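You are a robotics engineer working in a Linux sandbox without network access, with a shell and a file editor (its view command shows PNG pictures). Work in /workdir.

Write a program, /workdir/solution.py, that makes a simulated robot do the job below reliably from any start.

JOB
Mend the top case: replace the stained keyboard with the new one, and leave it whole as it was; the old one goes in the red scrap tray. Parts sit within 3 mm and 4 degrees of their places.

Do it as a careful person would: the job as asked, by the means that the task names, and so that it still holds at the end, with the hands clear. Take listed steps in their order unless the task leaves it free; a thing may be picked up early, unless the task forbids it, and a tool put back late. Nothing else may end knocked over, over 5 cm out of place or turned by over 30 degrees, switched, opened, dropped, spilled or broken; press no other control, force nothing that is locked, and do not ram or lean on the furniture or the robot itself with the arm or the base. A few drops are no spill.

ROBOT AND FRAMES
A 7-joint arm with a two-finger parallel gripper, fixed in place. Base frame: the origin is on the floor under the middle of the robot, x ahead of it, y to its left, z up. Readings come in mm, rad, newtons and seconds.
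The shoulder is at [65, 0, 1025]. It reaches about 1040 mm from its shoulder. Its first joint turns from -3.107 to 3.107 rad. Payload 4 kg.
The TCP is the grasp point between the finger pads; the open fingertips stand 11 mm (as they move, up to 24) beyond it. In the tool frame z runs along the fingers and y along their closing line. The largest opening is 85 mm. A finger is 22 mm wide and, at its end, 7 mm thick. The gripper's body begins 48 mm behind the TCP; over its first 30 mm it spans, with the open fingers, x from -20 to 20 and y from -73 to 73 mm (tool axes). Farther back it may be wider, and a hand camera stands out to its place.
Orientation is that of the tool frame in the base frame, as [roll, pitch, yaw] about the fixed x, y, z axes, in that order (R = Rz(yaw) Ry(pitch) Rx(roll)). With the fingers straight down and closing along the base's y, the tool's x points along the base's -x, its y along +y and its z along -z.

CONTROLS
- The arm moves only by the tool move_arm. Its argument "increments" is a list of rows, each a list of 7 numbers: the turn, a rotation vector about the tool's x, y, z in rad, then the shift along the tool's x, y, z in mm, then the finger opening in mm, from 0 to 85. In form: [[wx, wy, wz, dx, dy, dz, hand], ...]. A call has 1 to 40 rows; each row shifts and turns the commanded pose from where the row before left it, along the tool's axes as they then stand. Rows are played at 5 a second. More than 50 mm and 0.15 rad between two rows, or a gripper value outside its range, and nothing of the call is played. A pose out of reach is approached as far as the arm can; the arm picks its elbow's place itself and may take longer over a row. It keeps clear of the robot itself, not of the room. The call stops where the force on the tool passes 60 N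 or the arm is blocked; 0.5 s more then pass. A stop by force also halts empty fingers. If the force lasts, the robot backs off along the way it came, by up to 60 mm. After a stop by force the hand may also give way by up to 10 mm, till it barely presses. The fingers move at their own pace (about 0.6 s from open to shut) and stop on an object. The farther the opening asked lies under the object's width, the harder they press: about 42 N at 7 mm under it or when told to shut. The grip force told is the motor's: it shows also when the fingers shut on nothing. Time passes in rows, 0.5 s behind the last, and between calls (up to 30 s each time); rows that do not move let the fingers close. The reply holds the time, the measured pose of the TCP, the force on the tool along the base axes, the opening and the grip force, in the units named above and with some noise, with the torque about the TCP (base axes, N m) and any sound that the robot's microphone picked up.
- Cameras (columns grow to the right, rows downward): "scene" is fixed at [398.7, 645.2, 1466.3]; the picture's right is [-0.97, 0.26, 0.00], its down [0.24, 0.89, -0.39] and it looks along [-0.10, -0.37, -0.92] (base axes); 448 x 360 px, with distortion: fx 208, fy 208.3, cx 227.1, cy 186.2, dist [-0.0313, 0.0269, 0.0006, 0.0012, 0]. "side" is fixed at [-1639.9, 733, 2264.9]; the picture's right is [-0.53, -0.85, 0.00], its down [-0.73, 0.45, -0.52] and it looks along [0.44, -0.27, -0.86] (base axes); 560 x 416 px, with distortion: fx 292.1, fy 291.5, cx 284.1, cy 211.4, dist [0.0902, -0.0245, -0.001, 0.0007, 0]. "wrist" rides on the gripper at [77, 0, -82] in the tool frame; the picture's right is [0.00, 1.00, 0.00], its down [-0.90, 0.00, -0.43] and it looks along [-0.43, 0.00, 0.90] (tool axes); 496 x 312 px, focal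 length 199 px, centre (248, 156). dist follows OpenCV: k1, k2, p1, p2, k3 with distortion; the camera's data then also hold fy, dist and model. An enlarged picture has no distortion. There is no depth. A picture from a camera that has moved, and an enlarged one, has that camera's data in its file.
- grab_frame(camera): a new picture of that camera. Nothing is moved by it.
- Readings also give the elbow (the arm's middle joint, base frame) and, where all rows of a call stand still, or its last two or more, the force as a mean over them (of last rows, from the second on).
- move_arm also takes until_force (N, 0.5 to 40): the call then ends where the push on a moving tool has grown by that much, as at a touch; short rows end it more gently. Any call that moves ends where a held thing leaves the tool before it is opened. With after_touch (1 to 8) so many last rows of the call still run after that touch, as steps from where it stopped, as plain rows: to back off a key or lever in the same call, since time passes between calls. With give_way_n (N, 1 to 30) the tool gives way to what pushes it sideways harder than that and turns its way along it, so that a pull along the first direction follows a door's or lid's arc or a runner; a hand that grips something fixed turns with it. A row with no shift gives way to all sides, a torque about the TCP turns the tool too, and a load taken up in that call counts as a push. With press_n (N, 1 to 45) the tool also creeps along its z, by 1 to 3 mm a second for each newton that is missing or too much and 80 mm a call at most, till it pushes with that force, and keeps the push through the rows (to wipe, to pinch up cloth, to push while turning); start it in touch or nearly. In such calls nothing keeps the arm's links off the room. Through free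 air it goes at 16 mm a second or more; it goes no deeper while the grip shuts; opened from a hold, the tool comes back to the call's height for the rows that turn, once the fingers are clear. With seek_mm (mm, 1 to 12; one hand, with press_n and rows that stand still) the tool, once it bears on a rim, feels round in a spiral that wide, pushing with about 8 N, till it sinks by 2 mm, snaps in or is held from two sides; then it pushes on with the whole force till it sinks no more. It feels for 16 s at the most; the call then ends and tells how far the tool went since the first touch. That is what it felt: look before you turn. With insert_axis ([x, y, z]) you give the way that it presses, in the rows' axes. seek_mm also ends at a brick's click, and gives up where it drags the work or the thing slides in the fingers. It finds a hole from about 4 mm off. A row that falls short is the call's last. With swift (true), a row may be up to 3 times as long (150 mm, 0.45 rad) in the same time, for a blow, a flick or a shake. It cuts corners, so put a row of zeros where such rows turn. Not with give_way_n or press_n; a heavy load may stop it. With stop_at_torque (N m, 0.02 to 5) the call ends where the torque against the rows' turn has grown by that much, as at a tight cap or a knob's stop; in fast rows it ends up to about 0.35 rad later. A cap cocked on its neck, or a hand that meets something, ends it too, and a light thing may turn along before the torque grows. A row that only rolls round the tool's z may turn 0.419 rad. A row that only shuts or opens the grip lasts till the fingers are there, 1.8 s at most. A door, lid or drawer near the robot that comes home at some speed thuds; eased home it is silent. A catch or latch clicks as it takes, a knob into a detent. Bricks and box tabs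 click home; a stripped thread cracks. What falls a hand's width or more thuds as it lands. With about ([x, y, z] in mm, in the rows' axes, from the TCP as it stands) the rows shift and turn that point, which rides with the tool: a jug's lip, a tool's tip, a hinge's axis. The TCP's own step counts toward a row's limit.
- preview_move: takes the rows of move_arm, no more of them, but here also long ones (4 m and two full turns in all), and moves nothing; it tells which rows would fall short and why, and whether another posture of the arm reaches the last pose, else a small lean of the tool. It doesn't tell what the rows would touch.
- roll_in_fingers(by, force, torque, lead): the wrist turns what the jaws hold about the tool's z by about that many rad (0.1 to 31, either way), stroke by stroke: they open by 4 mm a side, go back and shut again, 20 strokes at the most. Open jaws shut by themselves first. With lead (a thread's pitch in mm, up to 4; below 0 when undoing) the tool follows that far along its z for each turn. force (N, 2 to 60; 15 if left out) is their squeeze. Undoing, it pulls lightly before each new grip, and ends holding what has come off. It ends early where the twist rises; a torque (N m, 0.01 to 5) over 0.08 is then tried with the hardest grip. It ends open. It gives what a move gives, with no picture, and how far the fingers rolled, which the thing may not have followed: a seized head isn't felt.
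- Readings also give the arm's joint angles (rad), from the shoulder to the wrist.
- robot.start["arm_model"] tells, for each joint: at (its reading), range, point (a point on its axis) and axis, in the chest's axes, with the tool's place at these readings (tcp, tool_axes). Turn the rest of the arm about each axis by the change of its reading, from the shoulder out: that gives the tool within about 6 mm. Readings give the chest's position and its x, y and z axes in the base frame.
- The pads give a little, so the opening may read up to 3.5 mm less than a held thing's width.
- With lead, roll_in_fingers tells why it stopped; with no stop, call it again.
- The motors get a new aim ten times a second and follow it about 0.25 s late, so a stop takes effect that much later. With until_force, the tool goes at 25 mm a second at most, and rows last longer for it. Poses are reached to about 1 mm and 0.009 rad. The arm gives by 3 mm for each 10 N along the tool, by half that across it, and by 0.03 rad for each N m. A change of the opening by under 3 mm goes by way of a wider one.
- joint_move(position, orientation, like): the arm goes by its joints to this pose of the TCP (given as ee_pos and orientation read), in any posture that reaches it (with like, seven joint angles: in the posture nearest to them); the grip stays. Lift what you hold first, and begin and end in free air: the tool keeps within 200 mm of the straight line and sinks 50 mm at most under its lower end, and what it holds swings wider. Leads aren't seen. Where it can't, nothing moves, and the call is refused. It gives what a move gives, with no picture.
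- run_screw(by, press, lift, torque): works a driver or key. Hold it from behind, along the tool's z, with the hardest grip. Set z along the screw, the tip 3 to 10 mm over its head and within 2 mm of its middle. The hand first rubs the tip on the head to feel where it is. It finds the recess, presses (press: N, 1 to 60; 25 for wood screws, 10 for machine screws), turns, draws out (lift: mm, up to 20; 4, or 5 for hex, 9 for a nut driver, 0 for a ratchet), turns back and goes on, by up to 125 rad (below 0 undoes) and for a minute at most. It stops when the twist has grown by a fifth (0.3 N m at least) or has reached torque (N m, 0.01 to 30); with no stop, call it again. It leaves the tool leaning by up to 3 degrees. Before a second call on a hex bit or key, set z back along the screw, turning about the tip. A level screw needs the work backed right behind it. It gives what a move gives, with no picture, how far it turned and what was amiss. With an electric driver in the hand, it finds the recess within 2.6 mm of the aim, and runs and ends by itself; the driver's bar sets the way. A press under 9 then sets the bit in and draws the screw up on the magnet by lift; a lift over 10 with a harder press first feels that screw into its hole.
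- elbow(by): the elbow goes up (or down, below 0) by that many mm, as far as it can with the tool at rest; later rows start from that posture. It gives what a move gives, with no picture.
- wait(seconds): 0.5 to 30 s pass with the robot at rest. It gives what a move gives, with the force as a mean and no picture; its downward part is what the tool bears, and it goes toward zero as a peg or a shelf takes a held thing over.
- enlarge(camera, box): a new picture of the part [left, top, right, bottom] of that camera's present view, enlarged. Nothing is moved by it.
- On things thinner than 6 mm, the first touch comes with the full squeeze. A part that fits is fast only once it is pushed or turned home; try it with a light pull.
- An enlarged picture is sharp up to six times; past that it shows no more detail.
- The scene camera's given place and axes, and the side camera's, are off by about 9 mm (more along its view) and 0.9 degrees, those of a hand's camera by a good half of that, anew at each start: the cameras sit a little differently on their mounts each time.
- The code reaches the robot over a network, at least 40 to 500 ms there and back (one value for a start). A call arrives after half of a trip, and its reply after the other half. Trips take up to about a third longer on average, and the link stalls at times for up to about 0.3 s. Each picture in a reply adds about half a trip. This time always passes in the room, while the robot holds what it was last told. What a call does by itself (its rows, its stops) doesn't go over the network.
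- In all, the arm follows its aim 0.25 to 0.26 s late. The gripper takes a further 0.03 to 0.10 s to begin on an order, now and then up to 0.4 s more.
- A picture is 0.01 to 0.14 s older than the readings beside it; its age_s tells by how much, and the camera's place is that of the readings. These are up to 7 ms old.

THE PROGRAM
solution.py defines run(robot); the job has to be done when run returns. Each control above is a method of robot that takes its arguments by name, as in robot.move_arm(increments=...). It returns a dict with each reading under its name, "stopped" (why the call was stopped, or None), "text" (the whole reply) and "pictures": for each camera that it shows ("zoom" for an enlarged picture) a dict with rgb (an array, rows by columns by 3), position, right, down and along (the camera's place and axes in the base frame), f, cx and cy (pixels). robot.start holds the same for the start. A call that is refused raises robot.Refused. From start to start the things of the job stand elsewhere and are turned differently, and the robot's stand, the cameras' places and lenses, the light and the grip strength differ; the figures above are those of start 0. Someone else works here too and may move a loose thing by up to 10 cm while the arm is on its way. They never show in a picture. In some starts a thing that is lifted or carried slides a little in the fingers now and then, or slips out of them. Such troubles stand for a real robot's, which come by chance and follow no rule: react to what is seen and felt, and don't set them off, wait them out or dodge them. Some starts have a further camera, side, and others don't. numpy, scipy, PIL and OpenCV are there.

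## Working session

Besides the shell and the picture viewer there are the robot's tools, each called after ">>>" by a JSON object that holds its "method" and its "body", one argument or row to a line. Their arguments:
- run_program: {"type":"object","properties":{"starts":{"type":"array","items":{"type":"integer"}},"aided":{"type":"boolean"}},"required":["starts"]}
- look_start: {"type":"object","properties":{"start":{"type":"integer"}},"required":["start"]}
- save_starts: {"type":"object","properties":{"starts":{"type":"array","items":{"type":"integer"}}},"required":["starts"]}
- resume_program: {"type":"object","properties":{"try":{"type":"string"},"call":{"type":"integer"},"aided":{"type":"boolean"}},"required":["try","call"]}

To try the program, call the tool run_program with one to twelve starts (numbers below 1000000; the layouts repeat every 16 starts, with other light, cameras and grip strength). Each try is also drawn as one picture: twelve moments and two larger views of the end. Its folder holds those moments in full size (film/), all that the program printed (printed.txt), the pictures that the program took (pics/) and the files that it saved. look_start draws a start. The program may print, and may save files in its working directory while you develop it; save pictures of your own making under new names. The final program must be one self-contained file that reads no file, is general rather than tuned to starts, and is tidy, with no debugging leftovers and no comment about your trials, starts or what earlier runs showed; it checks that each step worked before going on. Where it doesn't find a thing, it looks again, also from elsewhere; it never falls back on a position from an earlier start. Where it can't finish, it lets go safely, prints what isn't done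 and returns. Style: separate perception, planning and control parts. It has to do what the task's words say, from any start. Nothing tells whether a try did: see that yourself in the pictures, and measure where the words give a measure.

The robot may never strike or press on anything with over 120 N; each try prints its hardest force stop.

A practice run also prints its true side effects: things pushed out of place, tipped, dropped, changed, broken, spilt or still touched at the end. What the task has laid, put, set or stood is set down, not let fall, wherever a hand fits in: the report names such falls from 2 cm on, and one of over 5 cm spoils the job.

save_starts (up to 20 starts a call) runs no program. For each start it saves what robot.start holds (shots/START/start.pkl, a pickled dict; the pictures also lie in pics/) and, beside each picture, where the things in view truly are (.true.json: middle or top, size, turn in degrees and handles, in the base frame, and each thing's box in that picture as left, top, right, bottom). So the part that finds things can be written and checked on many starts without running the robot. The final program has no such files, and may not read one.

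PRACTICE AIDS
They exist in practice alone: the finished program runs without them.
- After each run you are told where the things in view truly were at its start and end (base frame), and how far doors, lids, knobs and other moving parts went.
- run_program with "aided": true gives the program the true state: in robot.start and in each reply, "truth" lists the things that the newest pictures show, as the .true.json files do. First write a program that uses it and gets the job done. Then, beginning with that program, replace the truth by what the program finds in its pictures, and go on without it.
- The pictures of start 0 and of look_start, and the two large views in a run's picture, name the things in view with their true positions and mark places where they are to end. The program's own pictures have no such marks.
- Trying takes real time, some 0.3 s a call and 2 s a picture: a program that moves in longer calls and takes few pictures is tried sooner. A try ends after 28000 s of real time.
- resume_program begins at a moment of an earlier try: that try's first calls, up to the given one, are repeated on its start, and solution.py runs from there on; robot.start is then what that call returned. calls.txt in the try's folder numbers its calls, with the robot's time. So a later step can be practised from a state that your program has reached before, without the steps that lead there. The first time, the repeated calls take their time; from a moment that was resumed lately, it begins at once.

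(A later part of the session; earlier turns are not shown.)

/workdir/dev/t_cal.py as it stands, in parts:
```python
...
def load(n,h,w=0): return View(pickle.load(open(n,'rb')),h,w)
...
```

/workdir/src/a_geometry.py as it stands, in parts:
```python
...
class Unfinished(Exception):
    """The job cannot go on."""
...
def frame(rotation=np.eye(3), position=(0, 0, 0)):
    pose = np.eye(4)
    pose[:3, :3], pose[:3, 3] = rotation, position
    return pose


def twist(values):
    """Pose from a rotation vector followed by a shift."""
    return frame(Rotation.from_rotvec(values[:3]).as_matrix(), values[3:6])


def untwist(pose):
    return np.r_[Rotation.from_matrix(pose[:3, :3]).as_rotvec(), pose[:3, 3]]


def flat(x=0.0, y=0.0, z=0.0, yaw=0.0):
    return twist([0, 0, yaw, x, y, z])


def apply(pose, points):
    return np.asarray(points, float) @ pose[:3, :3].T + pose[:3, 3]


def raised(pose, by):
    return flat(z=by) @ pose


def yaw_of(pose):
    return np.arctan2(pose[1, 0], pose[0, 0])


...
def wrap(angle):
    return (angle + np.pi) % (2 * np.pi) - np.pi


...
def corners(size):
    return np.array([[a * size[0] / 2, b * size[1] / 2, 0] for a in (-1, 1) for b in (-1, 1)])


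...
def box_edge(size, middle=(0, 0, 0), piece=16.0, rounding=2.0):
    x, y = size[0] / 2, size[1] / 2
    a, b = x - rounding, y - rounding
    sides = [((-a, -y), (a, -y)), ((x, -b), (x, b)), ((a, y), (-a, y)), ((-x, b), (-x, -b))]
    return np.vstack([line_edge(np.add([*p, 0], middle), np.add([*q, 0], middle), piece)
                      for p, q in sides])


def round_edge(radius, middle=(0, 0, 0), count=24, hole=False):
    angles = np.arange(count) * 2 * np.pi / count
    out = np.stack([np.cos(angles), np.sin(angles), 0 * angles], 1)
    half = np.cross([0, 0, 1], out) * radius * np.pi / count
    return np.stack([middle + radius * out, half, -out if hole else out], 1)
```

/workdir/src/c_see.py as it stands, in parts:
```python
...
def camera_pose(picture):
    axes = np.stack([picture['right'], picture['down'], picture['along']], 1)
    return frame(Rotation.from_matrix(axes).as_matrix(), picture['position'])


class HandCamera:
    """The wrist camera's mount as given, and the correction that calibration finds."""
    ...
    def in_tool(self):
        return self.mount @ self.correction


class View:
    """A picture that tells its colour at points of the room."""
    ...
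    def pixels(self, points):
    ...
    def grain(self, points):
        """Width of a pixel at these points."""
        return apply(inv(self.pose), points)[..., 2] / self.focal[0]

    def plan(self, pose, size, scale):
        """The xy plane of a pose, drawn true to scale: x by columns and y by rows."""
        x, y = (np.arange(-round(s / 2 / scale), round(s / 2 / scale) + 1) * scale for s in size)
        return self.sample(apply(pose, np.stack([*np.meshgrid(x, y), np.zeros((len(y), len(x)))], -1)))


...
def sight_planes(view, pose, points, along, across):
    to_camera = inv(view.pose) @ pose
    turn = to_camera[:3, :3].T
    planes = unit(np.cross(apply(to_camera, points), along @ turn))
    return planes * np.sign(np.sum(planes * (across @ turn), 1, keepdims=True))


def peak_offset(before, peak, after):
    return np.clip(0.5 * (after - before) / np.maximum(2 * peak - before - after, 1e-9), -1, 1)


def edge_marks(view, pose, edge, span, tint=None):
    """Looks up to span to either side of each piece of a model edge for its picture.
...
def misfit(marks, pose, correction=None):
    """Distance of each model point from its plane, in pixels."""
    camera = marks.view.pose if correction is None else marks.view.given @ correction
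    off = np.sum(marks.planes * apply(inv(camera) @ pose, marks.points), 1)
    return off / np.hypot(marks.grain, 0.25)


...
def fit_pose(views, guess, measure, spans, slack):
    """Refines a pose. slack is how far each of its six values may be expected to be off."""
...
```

View /workdir/pics/a.png

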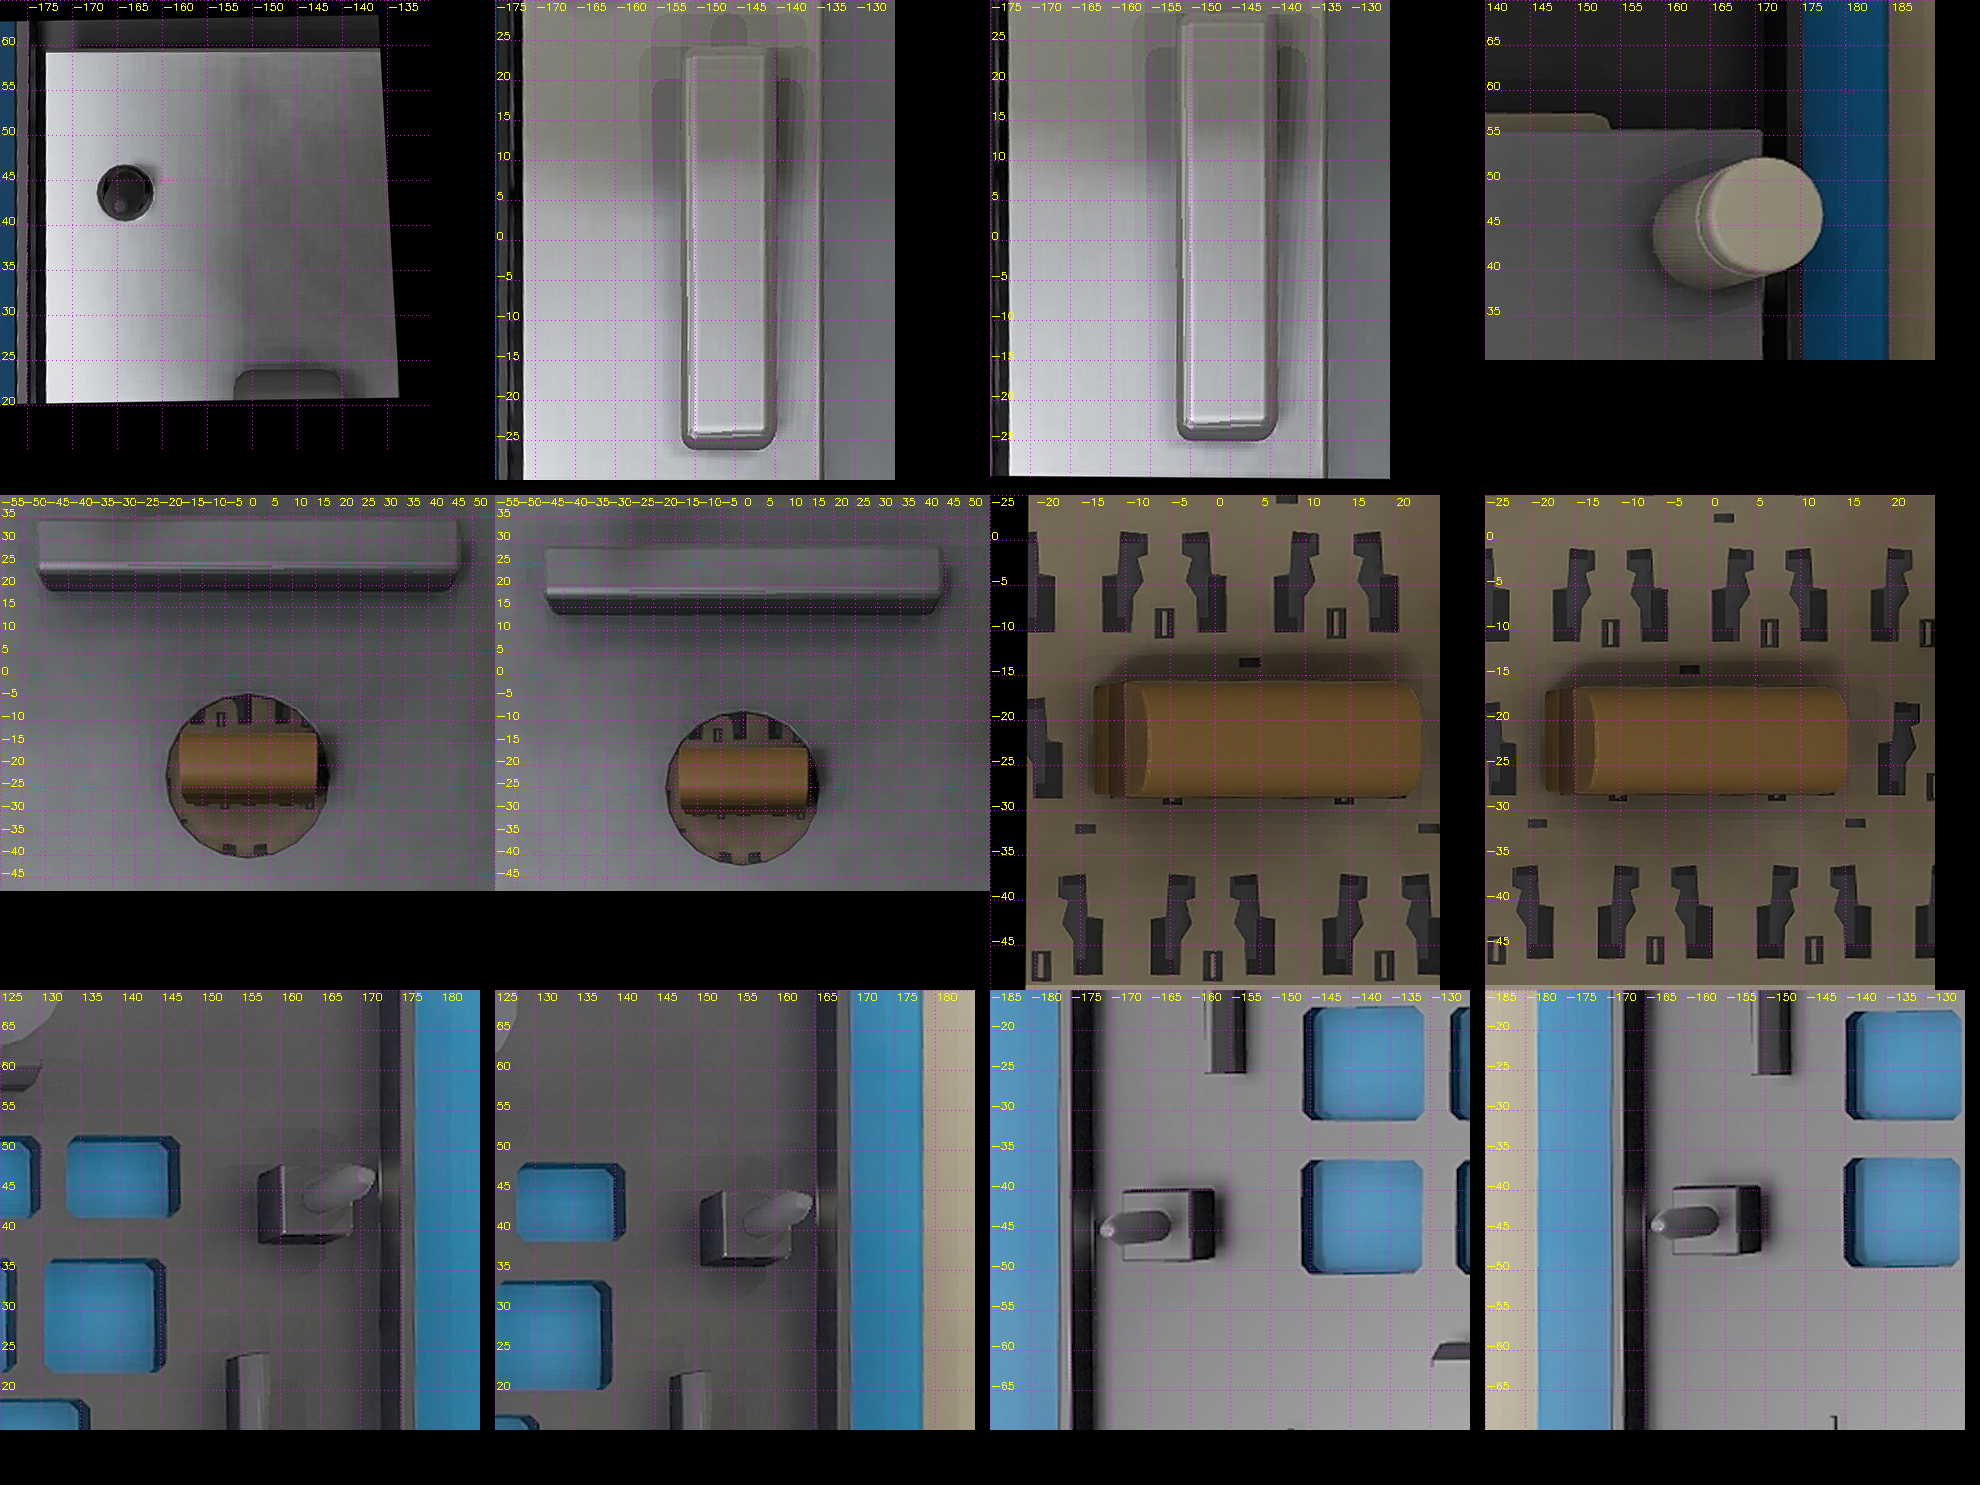

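```bash
cd /workdir; cat > src/b_models.py <<'E'


# ======================================================================================
# What the things are like
# ======================================================================================

FINGER_REACH = 24.0        # from the TCP to the tips of nearly shut fingers
FINGER_WIDTH = 22.0
HANDLE_WIDTH = 12.0        # caps, ribs and tabs alike
READY_OPENING = 28.0

BLUE, RED, BRIGHT = (-1, 0, 1), (1, -1, 0), (1, 1, 1)

# The case's frame lies in the middle of the keyboard bay, level with the top of the blue
# holder. Its x runs along the keyboard and its y points away from the palm rest.
USUAL_BENCH_HEIGHT = 740.0
BENCH, CASE_FLOOR, KEYBOARD_TOP, PLATE_TOP, BRACKET_TOP, PIN_TOP = -10.0, 3.0, 8.3, 9.9, 11.5, 19.5
HOLDER_SIZE, HOLDER_MIDDLE = (384, 264), (0, -30, 0)
HOLDER_EDGE = box_edge(HOLDER_SIZE, np.add(HOLDER_MIDDLE, [0, 0, -0.4]), rounding=12)
TRACKPAD_BOARD = (0, -100, CASE_FLOOR)

TRAY_SIZE, TRAY_HEIGHT, TRAY_FLOOR = (350, 155), 24.0, 4.0
TRAY_EDGE = box_edge(TRAY_SIZE, rounding=20)

CAP_RADIUS, CAP_HEIGHT = 6.0, 11.0
CAP_PINS = {'near right cap': (164, -44, PLATE_TOP), 'far right cap': (164, 44, PLATE_TOP),
            'far left cap': (-164, 44, BRACKET_TOP), 'near left cap': (-164, -44, BRACKET_TOP)}

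# A flat part's frame lies in the middle of its upper face, with x along its length and its
# handle. outline and holes are edge models.
Shape = namedtuple('Shape', 'size thickness handle handle_size holes seat')
KEYBOARD = Shape((310, 116), 5.3, (0, -22), (28, 16), None, flat(z=KEYBOARD_TOP))
PLATE = Shape((342, 112), 1.6, (0, 24), (89, 9.8), round_edge(18, (0, -22, 0), hole=True),
              flat(z=PLATE_TOP))
BRACKET = Shape((120, 40), 1.6, (0, -7), (48, 9.5),
                np.vstack([round_edge(3.1, (x, 11, 0), 10, hole=True) for x in (-44, 44)]),
                flat(-153, 0, BRACKET_TOP, np.pi / 2))
E
cat > src/d_find.py <<'E'


# ======================================================================================
# Perception: finding things
# ======================================================================================

LYING = np.array([0.05, 0.05, 0.1, 10, 10, 6])
GRIPPED = np.array([0.01, 0.1, 0.01, 8, 0.6, 5])


def blur(image, sigma):
    return cv2.GaussianBlur(np.asarray(image, np.float32), (0, 0), sigma)


def tint_field(colours, shown, tint):
    """From 0 to 1: how surely each pixel has the strong colour that tint points to."""
    share = colours @ np.array(tint, np.float32) / (colours @ np.abs(tint) + 12)
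    return np.clip((share - 0.15) / 0.15, 0, 1) * shown


def edge_field(colours, shown):
    """Two channels: how surely an edge passes through each pixel, by its doubled angle."""
    gx, gy = (ndimage.gaussian_filter(colours, (1, 1, 0), order=o) for o in ((0, 1, 0), (1, 0, 0)))
    field = np.stack([(gx * gx - gy * gy).sum(2), (2 * gx * gy).sum(2)], -1)
    inside = ndimage.binary_erosion(shown, iterations=2)[..., None]
    return inside * field / (norm(field, axis=2, keepdims=True) + 12)


def relief_field(colours, shown, scale):
    """Fine light and dark detail, freed from the lighting."""
    grey, weight = np.log(np.maximum(colours.mean(2), 0) + 10), shown.astype(np.float32)

    def mean(image, width):
        return blur(image * weight, width / scale) / (blur(weight, width / scale) + 1e-6)

    detail = mean(grey, 0.7 * scale) - mean(grey, 5)
    return weight * detail / np.sqrt(mean(detail ** 2, 12) + 0.04 ** 2)


def box_stamp(size, scale, extent):
    x, y = (np.abs(np.arange(-round(e / 2 / scale), round(e / 2 / scale) + 1)) * scale for e in extent)
    return np.outer(np.clip((size[1] / 2 - y) / scale + 0.5, 0, 1),
                    np.clip((size[0] / 2 - x) / scale + 0.5, 0, 1))


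def edge_stamp(edge, scale):
    reach = int(np.abs(edge[:, 0, :2]).max() / scale) + 12
    stamp = np.zeros((2 * reach + 1, 2 * reach + 1, 2), np.float32)
    for middle, half, outward in edge:
        ends = [tuple(int(c) for c in np.round(16 * (p[:2] / scale + reach)))
                for p in (middle - half, middle + half)]
        angle = 2 * np.arctan2(outward[1], outward[0])
        cv2.line(stamp, *ends, (np.cos(angle), np.sin(angle)), 1, cv2.LINE_8, 4)
    return blur(stamp, 0.8)


def best_matches(field, stamp, scale, yaws):
    """For each yaw, the score and the pose in the field's plane where the stamp fits best."""
    field, stamp = np.float32(field), np.float32(stamp)
    height, width = stamp.shape[:2]
    reach = int(np.hypot(height, width) / 2)
    padded = cv2.copyMakeBorder(field, reach, reach, reach, reach, cv2.BORDER_CONSTANT)
    matches = []
    for yaw in yaws:
        warp = cv2.getRotationMatrix2D(((width - 1) / 2, (height - 1) / 2), -np.degrees(yaw), 1)
        warp[:, 2] += reach - (width - 1) / 2, reach - (height - 1) / 2
        turned = cv2.warpAffine(stamp, warp, (2 * reach + 1, 2 * reach + 1))
        if stamp.ndim == 3:
            turned = turned @ np.float32(flat(yaw=2 * yaw)[:2, :2].T)
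        _, score, _, (column, row) = cv2.minMaxLoc(cv2.matchTemplate(padded, turned, cv2.TM_CCORR))
        matches.append((score, flat((column - (field.shape[1] - 1) / 2) * scale,
                                    (row - (field.shape[0] - 1) / 2) * scale, 0, yaw)))
    return sorted(matches, key=lambda match: -match[0])


def find_tinted(view, plane, extent, scale, tint, stamp):
    """Score from 0 to 1 and rough pose of a strongly coloured shape that is alike end for end."""
    field = tint_field(*view.plan(plane, extent, scale), tint)
    score, place = best_matches(field, stamp, scale, np.radians(np.arange(0, 180, 2)))[0]
    return score / np.maximum(stamp, 0).sum(), plane @ place


def find_holder(view, plane, extent, scale):
    """Score and rough pose of the case, by the blue rim of its holder and its green board."""
    outer = np.add(HOLDER_SIZE, 60)
    rim = (box_stamp(np.add(HOLDER_SIZE, 4), scale, outer)
           - box_stamp(np.subtract(HOLDER_SIZE, 26), scale, outer))
    rim = blur(rim, 4 / scale)
    score, middle = find_tinted(view, plane, extent, scale, BLUE, rim - 0.5 * rim.mean())
    ways = [middle @ flat(yaw=yaw) @ inv(flat(*HOLDER_MIDDLE)) for yaw in (0, np.pi)]

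    def greenness(case):
        colours, shown = view.plan(case @ flat(*TRACKPAD_BOARD), (70, 30), 5)
        return np.mean(shown * (colours @ [-1, 1, 0]) / (colours.sum(2) + 30))

    return score, max(ways, key=greenness)


def find_tray(view, plane):
    """Pose of the tray's rim, which lies in the given plane."""
    outer = np.add(TRAY_SIZE, 50)
    stamp = 1.5 * box_stamp(TRAY_SIZE, 4, outer) - 0.5
    score, pose = find_tinted(view, plane, (800, 800), 4, RED, stamp)
    if score < 0.5:
        return None
    fit = fit_pose([view], pose, lambda v, p, span: edge_marks(v, p, TRAY_EDGE, span, RED),
                   (14, 7, 3), np.array([0.001, 0.001, 0.1, 20, 20, 1.5]))
    seen = edge_marks(view, fit.pose, TRAY_EDGE, 3, RED).points
    ends_seen = (np.abs(seen[:, 0]) > TRAY_SIZE[0] / 2 - 1).sum() >= 4
    return fit.pose if fit.support > 0.6 and ends_seen else None


def is_plain(view, pose, size):
    """True if the picture shows this patch, and no edge in it."""
    colours, shown = view.plan(pose, size, 2)
    slope = norm(ndimage.gaussian_gradient_magnitude(colours, (1, 1, 0)), axis=2)
    return shown.mean() > 0.97 and (slope[shown] > 12).mean() < 0.004


class SheetLook:
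    """Recognises a sheet metal part by its outline and its holes."""

    def __init__(self, shape):
        self.shape = shape
        self.outline = box_edge(shape.size, piece=min(16, shape.size[1] / 5))
        self.scale = 2.0 if shape.size[0] > 200 else 1.2
        rib = box_edge((shape.handle_size[0], HANDLE_WIDTH), (*shape.handle, 0))
        self.stamp = edge_stamp(np.vstack([self.outline, shape.holes, rib]), self.scale)

    def candidates(self, view, plane, extent, turn):
        found = []
        for height in (0, 14):
            level = raised(plane, height)
            field = edge_field(*view.plan(level, extent, self.scale))
            step = 4 * self.scale / self.shape.size[0]
            matches = best_matches(field, self.stamp, self.scale, np.arange(-turn, turn, step))
            found += [(score, level @ place) for score, place in matches[:2]]
        return [pose for _, pose in sorted(found, key=lambda match: -match[0])]

    def measure(self, view, pose, span):
        radius = norm(self.shape.holes[0, 1]) * 6
        outer = edge_marks(view, pose, self.outline, span)
        holes = edge_marks(view, pose, self.shape.holes, min(span, radius))
        return Marks(view, *(np.concatenate(pair) for pair in zip(outer[1:4], holes[1:4])),
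                     outer.tried + holes.tried)

    def fit(self, views, guess, slack, spans):
        fit = fit_pose(views, guess, self.measure, spans, slack)
        holes = [edge_marks(view, fit.pose, self.shape.holes, 1.5) for view in views]
        agree = sum((np.abs(misfit(marks, fit.pose)) < 1).sum() for marks in holes)
        return Fit(fit.pose, min(fit.support, 1.3 * agree / max(sum(m.tried for m in holes), 1)))


class KeyboardLook:
    """Recognises keyboards by the pattern on their backs, learnt from the one in the case."""

    PATCH = 11

    def __init__(self, view, pose):
        size = np.subtract(KEYBOARD.size, 4)
        self.pattern = relief_field(*view.plan(pose, size, 1), 1)
        self.stamp = relief_field(*view.plan(pose, size, 2), 2)
        self.middle = (np.array(self.pattern.shape[::-1]) - 1) // 2
        spots = [(x, y) for x in range(-140, 141, 20) for y in range(-44, 45, 22)]
        self.spots = np.array([s for s in spots if norm(np.subtract(s, KEYBOARD.handle)) > 26
                               and self.patch(s).std() > 0.4], int).reshape(-1, 2)

    def patch(self, spot):
        x, y = self.middle + spot
        return np.float32(self.pattern[y - self.PATCH:y + self.PATCH + 1,
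                                       x - self.PATCH:x + self.PATCH + 1])

    def candidates(self, view, plane, extent, turn):
        found = []
        for height in (0, 10, 20):
            level = raised(plane, height)
            field = relief_field(*view.plan(level, extent, 2), 2)
            score, place = best_matches(field, self.stamp, 2, np.arange(-turn, turn, 0.025))[0]
            found.append((score, level @ place))
        return [pose for _, pose in sorted(found, key=lambda match: -match[0])]

    def measure(self, view, pose, span):
        span = int(np.ceil(span)) + 1
        colours, shown = view.plan(pose, 2 * (self.middle + span), 1)
        field, reach = np.float32(relief_field(colours, shown, 1)), self.PATCH + span
        points, seen, tried = [], [], 0
        for spot in self.spots:
            x, y = self.middle + span + spot
            if not shown[y - self.PATCH:y + self.PATCH + 1, x - self.PATCH:x + self.PATCH + 1].all():
                continue
            tried += 1
            scores = cv2.matchTemplate(field[y - reach:y + reach + 1, x - reach:x + reach + 1],
                                       self.patch(spot), cv2.TM_CCOEFF_NORMED)
            _, best, _, (i, j) = cv2.minMaxLoc(scores)
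            if best > 0.55 and 0 < i < 2 * span and 0 < j < 2 * span:
                points.append([*spot, 0])
                seen.append([spot[0] + i - span + peak_offset(*scores[j, i - 1:i + 2]),
                             spot[1] + j - span + peak_offset(*scores[j - 1:j + 2, i]), 0])
        points, seen = (np.array(a + a, float).reshape(-1, 3) for a in (points, seen))
        along = np.repeat([[1.0, 0, 0], [0, 1, 0]], len(points) // 2, 0)
        return Marks(view, points, sight_planes(view, pose, seen, along, along[:, [1, 0, 2]]),
                     view.grain(apply(pose, points)), 2 * tried)

    def fit(self, views, guess, slack, spans):
        return fit_pose(views, guess, self.measure, spans, slack)


def cap_marks(view, pose, span):
    """Marks on the outline of a cap whose frame lies in the middle of its top."""
    eye = apply(inv(pose), view.pose[:3, 3])
    top = round_edge(CAP_RADIUS, (0, 0, -0.5), 20)
    foot = round_edge(CAP_RADIUS, (0, 0, -CAP_HEIGHT), 20)
    facing = top[:, 2] @ eye > CAP_RADIUS
    return edge_marks(view, pose, np.where(facing[:, None, None], foot, top), span)
E
cat > src/e_plan.py <<'E'


# ======================================================================================
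# Planning
# ======================================================================================

CARRY_LEVEL = 29.0         # underside of a carried part, in the case's frame
TRAVEL_LEVEL = 45.0        # empty fingertips, in the case's frame
LANE_Y, LANE_X = -45.0, 200.0    # where long parts are turned, clear of what stands behind


def tool_down(heading, lean=0.0):
    """Fingers down with the camera on the side of heading; lean tips them toward that side."""
    return flat(yaw=heading) @ twist([np.pi, 0, 0, 0, 0, 0]) @ twist([0, lean, 0, 0, 0, 0])


class Reach:
    """Which tool poses suit the arm."""

    def __init__(self, start):
        model = start['arm_model']
        shoulder, elbow, wrist = (np.array(model['point'][i]) for i in (1, 3, 5))
        self.shoulder = shoulder + start['chest position']
        self.hand_length = norm(np.array(model['tcp']) - wrist)
        self.farthest = norm(elbow - shoulder) + norm(wrist - elbow) - 10
        self.nearest = 250.0

    def bearing(self, pose):
        return np.arctan2(*(pose[:3, 3] - self.shoulder)[1::-1])

    def wind(self, tool):
        """About the angle of the last joint: zero with the camera on the far side."""
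        return wrap(yaw_of(tool) - self.bearing(tool))

    def strain(self, tool):
        """By how much the wrist is too far from the shoulder or too near it."""
        distance = norm(tool[:3, 3] - self.hand_length * tool[:3, 2] - self.shoulder)
        return max(distance - self.farthest, self.nearest - distance, 0)

    def allows(self, tool):
        return self.strain(tool) == 0 and abs(self.wind(tool)) < 2.6


def viewpoint(reach, hand, target, heading, height, lean=0.3, ahead=0.0):
    """Tool pose that puts the camera over a point, or as nearly as the arm allows."""
    tool = tool_down(heading, lean)
    tool[:3, 3] = (np.array([ahead * np.cos(heading), ahead * np.sin(heading), height])
                   - tool[:3, :3] @ hand.in_tool()[:3, 3])
    bearing = reach.bearing(flat(*target))
    axis = np.array([np.sin(bearing), -np.cos(bearing), 0])
    options = [flat(*target) @ twist([*axis * angle, 0, 0, 0]) @ tool
               for angle in sorted(np.arange(-0.3, 0.7, 0.05), key=abs)]
    return min(options, key=reach.strain)


def side_heading(reach, pose):
    """The direction across a part's length that suits the wrist best."""
    ways = yaw_of(pose) + np.pi / 2, yaw_of(pose) - np.pi / 2
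    return min(ways, key=lambda heading: abs(wrap(heading - reach.bearing(pose))))


def handle_grasp(shape, heading, lean):
    """Tool pose in a part's frame, with the fingertips just clear of its face."""
    clearance = 1.6 + FINGER_WIDTH / 2 * abs(np.sin(lean))
    return flat(*shape.handle, clearance) @ tool_down(heading, lean) @ flat(z=-FINGER_REACH)


def choose_grasp(reach, shape, source, goals):
    """The most upright grasp that works at the source and at one of the goals."""
    options = []
    for lean in np.arange(-0.2, 0.75, 0.05):
        for heading in (0, np.pi):
            grasp = handle_grasp(shape, heading, round(lean, 2))
            for goal in goals:
                tools = [raised(pose @ grasp, by) for pose in (source, goal) for by in (0, 45)]
                if all(reach.allows(tool) for tool in tools):
                    winds = [reach.wind(tool) for tool in tools]
                    cost = 20 * abs(lean) + np.ptp(winds) + 0.3 * np.abs(winds).max()
                    options.append((cost, grasp, goal))
    return min(options, key=lambda option: option[0])[1:] if options else None


def cap_grasp(heading):
    """Tool pose in a frame at the middle of a cap's top."""
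    return flat(z=2 - CAP_HEIGHT) @ tool_down(heading) @ flat(z=-FINGER_REACH)


def level(pose, z):
    return flat(pose[0, 3], pose[1, 3], z, yaw_of(pose))


def route(case, shape, source, goal):
    """Level poses of a part on its way from over the source to over the goal."""
    source, goal = inv(case) @ source, inv(case) @ goal
    z = max(CARRY_LEVEL + shape.thickness, source[2, 3] + 8)
    way = [level(source, z), level(goal, z)]
    if shape.size[0] > 200 and abs(wrap(yaw_of(goal) - yaw_of(source))) > 0.3:
        ends = []
        for pose in way:
            along = pose[:3, 0] if abs(pose[1, 0]) > 0.7 else np.array([0, 1.0, 0])
            drawn = flat(*along * min(LANE_Y - pose[1, 3], 0) / along[1]) @ pose
            ends.append([pose, drawn, flat(np.clip(drawn[0, 3], -LANE_X, LANE_X),
                                           LANE_Y, z, yaw_of(pose))])
        way = ends[0] + ends[1][::-1]
    kept = [a for a, b in zip(way, way[1:]) if offset(shape, a, b) > 12] + way[-1:]
    return [case @ pose for pose in kept]


def offset(shape, pose, other):
    """The farthest that a corner of a part lies apart in two poses."""
    return norm(apply(pose, corners(shape.size)) - apply(other, corners(shape.size)), axis=1).max()


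def cap_spot(pin):
    """Where a cap waits: on the floor of the palm rest, in front of its pin."""
    return flat(np.sign(pin[0]) * (108 if pin[1] < 0 else 146), -82, CASE_FLOOR + CAP_HEIGHT)


BRACKET_SPOT = flat(102, -123, CASE_FLOOR + BRACKET.thickness)
PLATE_SPOTS = [flat(x, y, BENCH + PLATE.thickness, yaw) for x, y, yaw in
               [(0, -224, 0), (40, -224, 0), (-40, -224, 0), (80, -224, 0), (-80, -224, 0),
                (520, -90, np.pi / 2), (570, -90, np.pi / 2), (-470, -224, 0)]]
E
cat > src/f_control.py <<'E'


# ======================================================================================
# Control
# ======================================================================================

class Slipped(Exception):
    """The thing in the hand has left it."""


class Arm:
    """Moves the tool between poses, guards its touches and takes its pictures."""

    def __init__(self, robot):
        self.robot = robot
        self.reply = robot.start
        self.reach = Reach(robot.start)
        self.opening = min(robot.start['width'], 85.0)
        self.holding = False
        self.hand = HandCamera(inv(self.pose) @ camera_pose(robot.start['pictures']['wrist']))
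        self.mounts = [self.hand.mount]

    @property
    def pose(self):
        return frame(Rotation.from_euler('xyz', self.reply['orientation']).as_matrix(),
                     self.reply['ee_pos'])

    @property
    def force(self):
        return np.array(self.reply.get('mean force', self.reply['wrist_force']))

    def heard(self, sound):
        return any(line.startswith('heard') and sound in line
                   for line in self.reply['text'].splitlines())

    def play(self, rows, **guard):
        """Plays rows of turn and shift; returns why they were stopped, or None."""
        rows = [[*map(float, row), float(self.opening)] for row in rows]
        for first in range(0, len(rows), 40):
            self.reply = self.robot.move_arm(increments=rows[first:first + 40], **guard)
            if self.holding and self.reply['width'] < HANDLE_WIDTH / 2:
                self.holding = False
                raise Slipped
            if self.reply['stopped']:
                return self.reply['stopped']
        return None

    def rows_to(self, goal, step, turn_step, eased):
        """A straight way to the goal that turns the way round which the last joint allows."""
        start, joint = self.pose, self.reply['joint angles'][6]
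        wind = joint + wrap(self.reach.wind(start) - joint)
        turn = (self.reach.wind(goal) - wind
                + wrap(self.reach.bearing(goal) - self.reach.bearing(start)))
        lean = untwist(inv(flat(yaw=turn) @ start) @ goal)[:3]
        shift = goal[:3, 3] - start[:3, 3]
        count = max(norm(shift) / step, (abs(turn) + norm(lean)) / turn_step, 1e-3)
        shares = np.linspace(0, 1, int(np.ceil(count * (np.pi / 2 if eased else 1))) + 1)
        if eased:
            shares = (1 - np.cos(np.pi * shares)) / 2
        poses = [frame((flat(yaw=s * turn) @ start @ twist([*s * lean, 0, 0, 0]))[:3, :3],
                       start[:3, 3] + s * shift) for s in shares]
        return [untwist(inv(a) @ b) for a, b in zip(poses, poses[1:])]

    def error(self, goal):
        change = untwist(inv(self.pose) @ goal)
        return norm(change[3:]), norm(change[:3])

    def move(self, goal, opening=None):
        """Goes to a pose through free air."""
        if opening is not None:
            self.opening = opening
        pace = (25, 0.1) if self.holding else (45, 0.14)
        for _ in range(3):
            if self.play(self.rows_to(goal, *pace, eased=True) + [np.zeros(6)]):
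                if norm(self.force) > 20:
                    raise Unfinished('the arm has met something on its way')
            distance, angle = self.error(goal)
            if distance < 5 and angle < 0.03:
                return True
        return False

    def trim(self, goal, within=0.5, angle_within=0.003):
        """Corrects the pose until it is close to the goal."""
        for _ in range(6):
            distance, angle = self.error(goal)
            if distance <= within and angle <= angle_within:
                return
            change = untwist(inv(self.pose) @ goal) * (1 if distance > 1.5 else 0.8)
            self.play(self.rows_to(self.pose @ twist(change), 10, 0.05, False) + [np.zeros(6)])

    def feel(self, shift, force, step=2.0):
        """Shifts the tool until the push on it has grown by force; True if it has."""
        goal = flat(*shift) @ self.pose
        return self.play(self.rows_to(goal, step, 0.05, False), until_force=force) is not None

    def grip(self):
        """Shuts the fingers; True if they hold something as wide as a handle."""
        self.opening = 0.0
        self.play([np.zeros(6)] * 2)
        self.holding = abs(self.reply['width'] - HANDLE_WIDTH) < 2.5
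        return self.holding

    def release(self):
        """Opens the fingers in two stages, so that the thing stays where it stands."""
        self.holding = False
        for self.opening in (HANDLE_WIDTH + 4, READY_OPENING - 4):
            self.play([np.zeros(6)])

    def view(self, picture):
        """The pose readings are coarser than the camera's, so the mount is their running mean."""
        self.mounts.append(inv(self.pose) @ camera_pose(picture))
        first = self.mounts[0]
        self.hand.mount = first @ twist(np.mean([untwist(inv(first) @ m) for m in self.mounts], 0))
        return View(picture, self.hand, self.reply['width'])

    def look(self):
        return self.view(self.robot.grab_frame(camera='wrist')['pictures']['wrist'])

    def look_closely(self, point):
        """An enlarged picture round a point."""
        whole = self.robot.start['pictures']['wrist']
        here = View(whole, self.hand)
        here.given = self.pose @ self.hand.mount
        size = np.array(whole['rgb'].shape[1::-1])
        corner = np.clip(here.pixels(np.array(point)) - size / 12, 0, size * 5 / 6)
        box = [int(c) for c in (*corner, *(corner + size / 6))]
        return self.view(self.robot.enlarge(camera='wrist', box=box)['pictures']['zoom'])
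E
cat > dev/t_find.py <<'E'
import pickle,glob,time,json
for f in sorted(glob.glob('src/[a-e]_*.py')): exec(open(f).read())
for s in range(16):
    d=pickle.load(open(f'shots/{s}/start.pkl','rb'))
    T=[t for f in glob.glob(f'shots/{s}/pics/*.true.json') for t in json.load(open(f))['things']]
    pl=[t for t in T if t['name']=='backing plate'][0]
    out=[]
    for c,p in d['pictures'].items():
        t=time.time(); v=View(p); sc,pose=find_holder(v,flat(65,0,750),(1900,1900),6)
        out.append(f"{c} {sc:.2f} {(pose[:2,3]-pl['centre'][:2]).round()} {np.degrees(wrap(yaw_of(pose)-np.radians(pl['yaw']))):.0f} {time.time()-t:.1f}s")
    print(s,' | '.join(out))
E
python3 dev/t_find.py
```

```text
0 scene 0.61 [-14.   7.] -1 0.4s | wrist 0.35 [3. 2.] 1 0.2s | side 0.44 [15.  2.] 1 0.2s
1 scene 0.50 [14. -6.] -0 0.3s | wrist 0.37 [-4. -0.] -0 0.3s | side 0.31 [ 44. -24.] -0 0.2s
2 scene 0.59 [4. 7.] -1 0.3s | wrist 0.40 [-3.  2.] 1 0.2s | side 0.37 [75. 32.] 1 0.2s
3 scene 0.49 [ -4. -14.] -0 0.3s | wrist 0.42 [-4. 10.] -0 0.3s | side 0.45 [ -4. -26.] -0 0.2s
4 scene 0.63 [ -4. -10.] 1 0.3s | wrist 0.43 [3. 7.] -1 0.2s | side 0.32 [104.  26.] 1 0.2s
5 scene 0.44 [14.  2.] -0 0.2s | wrist 0.40 [-4.  2.] -0 0.2s | side 0.25 [ 20. -10.] -0 0.2s
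6 scene 0.57 [ -1. -11.] -1 0.2s | wrist 0.46 [4. 2.] 1 0.2s | side 0.43 [ -7. -17.] -1 0.3s
7 scene 0.50 [-1.  5.] -1 0.3s | wrist 0.49 [ 4. -6.] 1 0.2s | side 0.32 [-26.  24.] 1 0.2s
8 scene 0.58 [-7. -5.] -1 0.2s | wrist 0.55 [-2. -4.] 1 0.2s | side 0.37 [-7. -5.] -1 0.2s
9 scene 0.62 [4. 5.] -1 0.2s | wrist 0.57 [ 3. -0.] 1 0.2s | side 0.57 [ 16. -13.] -1 0.2s
10 scene 0.58 [-15.  12.] -1 0.2s | wrist 0.32 [ 3. -0.] -1 0.2s | side 0.25 [-39. -12.] -1 0.2s
11 scene 0.41 [11.  5.] -1 0.2s | wrist 0.47 [-1. -7.] -1 0.2s | side 0.08 [58. -0.] 1 0.2s
12 scene 0.61 [-10. -10.] 1 0.2s | wrist 0.29 [2. 2.] 1 0.2s | side 0.54 [  2. -16.] 1 0.2s
13 scene 0.39 [-13. -11.] -1 0.3s | wrist 0.36 [5. 1.] -1 0.2s | side 0.34 [4. 2.] 1 0.2s
14 scene 0.42 [  5. -19.] -1 0.2s | wrist 0.53 [-2.  6.] 1 0.2s | side 0.24 [22.  6.] 1 0.2s
15 scene 0.42 [3. 1.] -1 0.2s | wrist 0.37 [9. 7.] -1 0.2s | side 0.34 [ 20. -10.] 1 0.2s
```

```bash
cd /workdir && ls -R src dev | head -50 && cat src/a_geometry.py src/b_models.py
```

```text
dev:
ba0.py
base.py
exp.py
maps.py
meas.py
mont.py
t_cal.py
t_cal2.py
t_find.py
t_geo.py

src:
a_geometry.py
b_models.py
c_see.py
d_find.py
e_plan.py
f_control.py
"""Replace the stained keyboard of a laptop top case with the new one.

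The stack comes apart from the top (four caps, bracket, backing plate, keyboard) and goes
together again in reverse. Lengths are in mm, angles in rad, poses are 4 x 4 matrices.
"""
from collections import namedtuple

import cv2
import numpy as np
from scipy import ndimage
from scipy.optimize import least_squares
from scipy.spatial.transform import Rotation

inv = np.linalg.inv
norm = np.linalg.norm


class Unfinished(Exception):
    """The job cannot go on."""


# ======================================================================================
# Geometry
# ======================================================================================

def frame(rotation=np.eye(3), position=(0, 0, 0)):
    pose = np.eye(4)
    pose[:3, :3], pose[:3, 3] = rotation, position
    return pose


def twist(values):
    """Pose from a rotation vector followed by a shift."""
    return frame(Rotation.from_rotvec(values[:3]).as_matrix(), values[3:6])


def untwist(pose):
    return np.r_[Rotation.from_matrix(pose[:3, :3]).as_rotvec(), pose[:3, 3]]


def flat(x=0.0, y=0.0, z=0.0, yaw=0.0):
    return twist([0, 0, yaw, x, y, z])


def apply(pose, points):
    return np.asarray(points, float) @ pose[:3, :3].T + pose[:3, 3]


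def raised(pose, by):
    return flat(z=by) @ pose


def yaw_of(pose):
    return np.arctan2(pose[1, 0], pose[0, 0])


def tilt_of(pose):
    return np.arccos(np.clip(pose[2, 2], -1, 1))


def wrap(angle):
    return (angle + np.pi) % (2 * np.pi) - np.pi


def unit(vectors):
    return vectors / np.maximum(norm(vectors, axis=-1, keepdims=True), 1e-9)


def corners(size):
    return np.array([[a * size[0] / 2, b * size[1] / 2, 0] for a in (-1, 1) for b in (-1, 1)])


def line_edge(start, end, piece):
    """Rows of middle, half tangent and outward normal; the inside lies to the left."""
    start, end = np.array(start, float), np.array(end, float)
    count = max(1, round(norm(end - start) / piece))
    half = (end - start) / (2 * count)
    outward = unit(np.cross(half, [0, 0, 1]))
    return np.array([[start + (2 * i + 1) * half, half, outward] for i in range(count)])


def box_edge(size, middle=(0, 0, 0), piece=16.0, rounding=2.0):
    x, y = size[0] / 2, size[1] / 2
    a, b = x - rounding, y - rounding
    sides = [((-a, -y), (a, -y)), ((x, -b), (x, b)), ((a, y), (-a, y)), ((-x, b), (-x, -b))]
    return np.vstack([line_edge(np.add([*p, 0], middle), np.add([*q, 0], middle), piece)
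                      for p, q in sides])


def round_edge(radius, middle=(0, 0, 0), count=24, hole=False):
    angles = np.arange(count) * 2 * np.pi / count
    out = np.stack([np.cos(angles), np.sin(angles), 0 * angles], 1)
    half = np.cross([0, 0, 1], out) * radius * np.pi / count
    return np.stack([middle + radius * out, half, -out if hole else out], 1)


# ======================================================================================
# What the things are like
# ======================================================================================

FINGER_REACH = 24.0        # from the TCP to the tips of nearly shut fingers
FINGER_WIDTH = 22.0
HANDLE_WIDTH = 12.0        # caps, ribs and tabs alike
READY_OPENING = 28.0

BLUE, RED, BRIGHT = (-1, 0, 1), (1, -1, 0), (1, 1, 1)

# The case's frame lies in the middle of the keyboard bay, level with the top of the blue
# holder. Its x runs along the keyboard and its y points away from the palm rest.
USUAL_BENCH_HEIGHT = 740.0
BENCH, CASE_FLOOR, KEYBOARD_TOP, PLATE_TOP, BRACKET_TOP, PIN_TOP = -10.0, 3.0, 8.3, 9.9, 11.5, 19.5
HOLDER_SIZE, HOLDER_MIDDLE = (384, 264), (0, -30, 0)
HOLDER_EDGE = box_edge(HOLDER_SIZE, np.add(HOLDER_MIDDLE, [0, 0, -0.4]), rounding=12)
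TRACKPAD_BOARD = (0, -100, CASE_FLOOR)

TRAY_SIZE, TRAY_HEIGHT, TRAY_FLOOR = (350, 155), 24.0, 4.0
TRAY_EDGE = box_edge(TRAY_SIZE, rounding=20)

CAP_RADIUS, CAP_HEIGHT = 6.0, 11.0
CAP_PINS = {'near right cap': (164, -44, PLATE_TOP), 'far right cap': (164, 44, PLATE_TOP),
            'far left cap': (-164, 44, BRACKET_TOP), 'near left cap': (-164, -44, BRACKET_TOP)}

# A flat part's frame lies in the middle of its upper face, with x along its length and its
# handle. outline and holes are edge models.
Shape = namedtuple('Shape', 'size thickness handle handle_size holes seat')
KEYBOARD = Shape((310, 116), 5.3, (0, -22), (28, 16), None, flat(z=KEYBOARD_TOP))
PLATE = Shape((342, 112), 1.6, (0, 24), (89, 9.8), round_edge(18, (0, -22, 0), hole=True),
              flat(z=PLATE_TOP))
BRACKET = Shape((120, 40), 1.6, (0, -7), (48, 9.5),
                np.vstack([round_edge(3.1, (x, 11, 0), 10, hole=True) for x in (-44, 44)]),
                flat(-153, 0, BRACKET_TOP, np.pi / 2))
```

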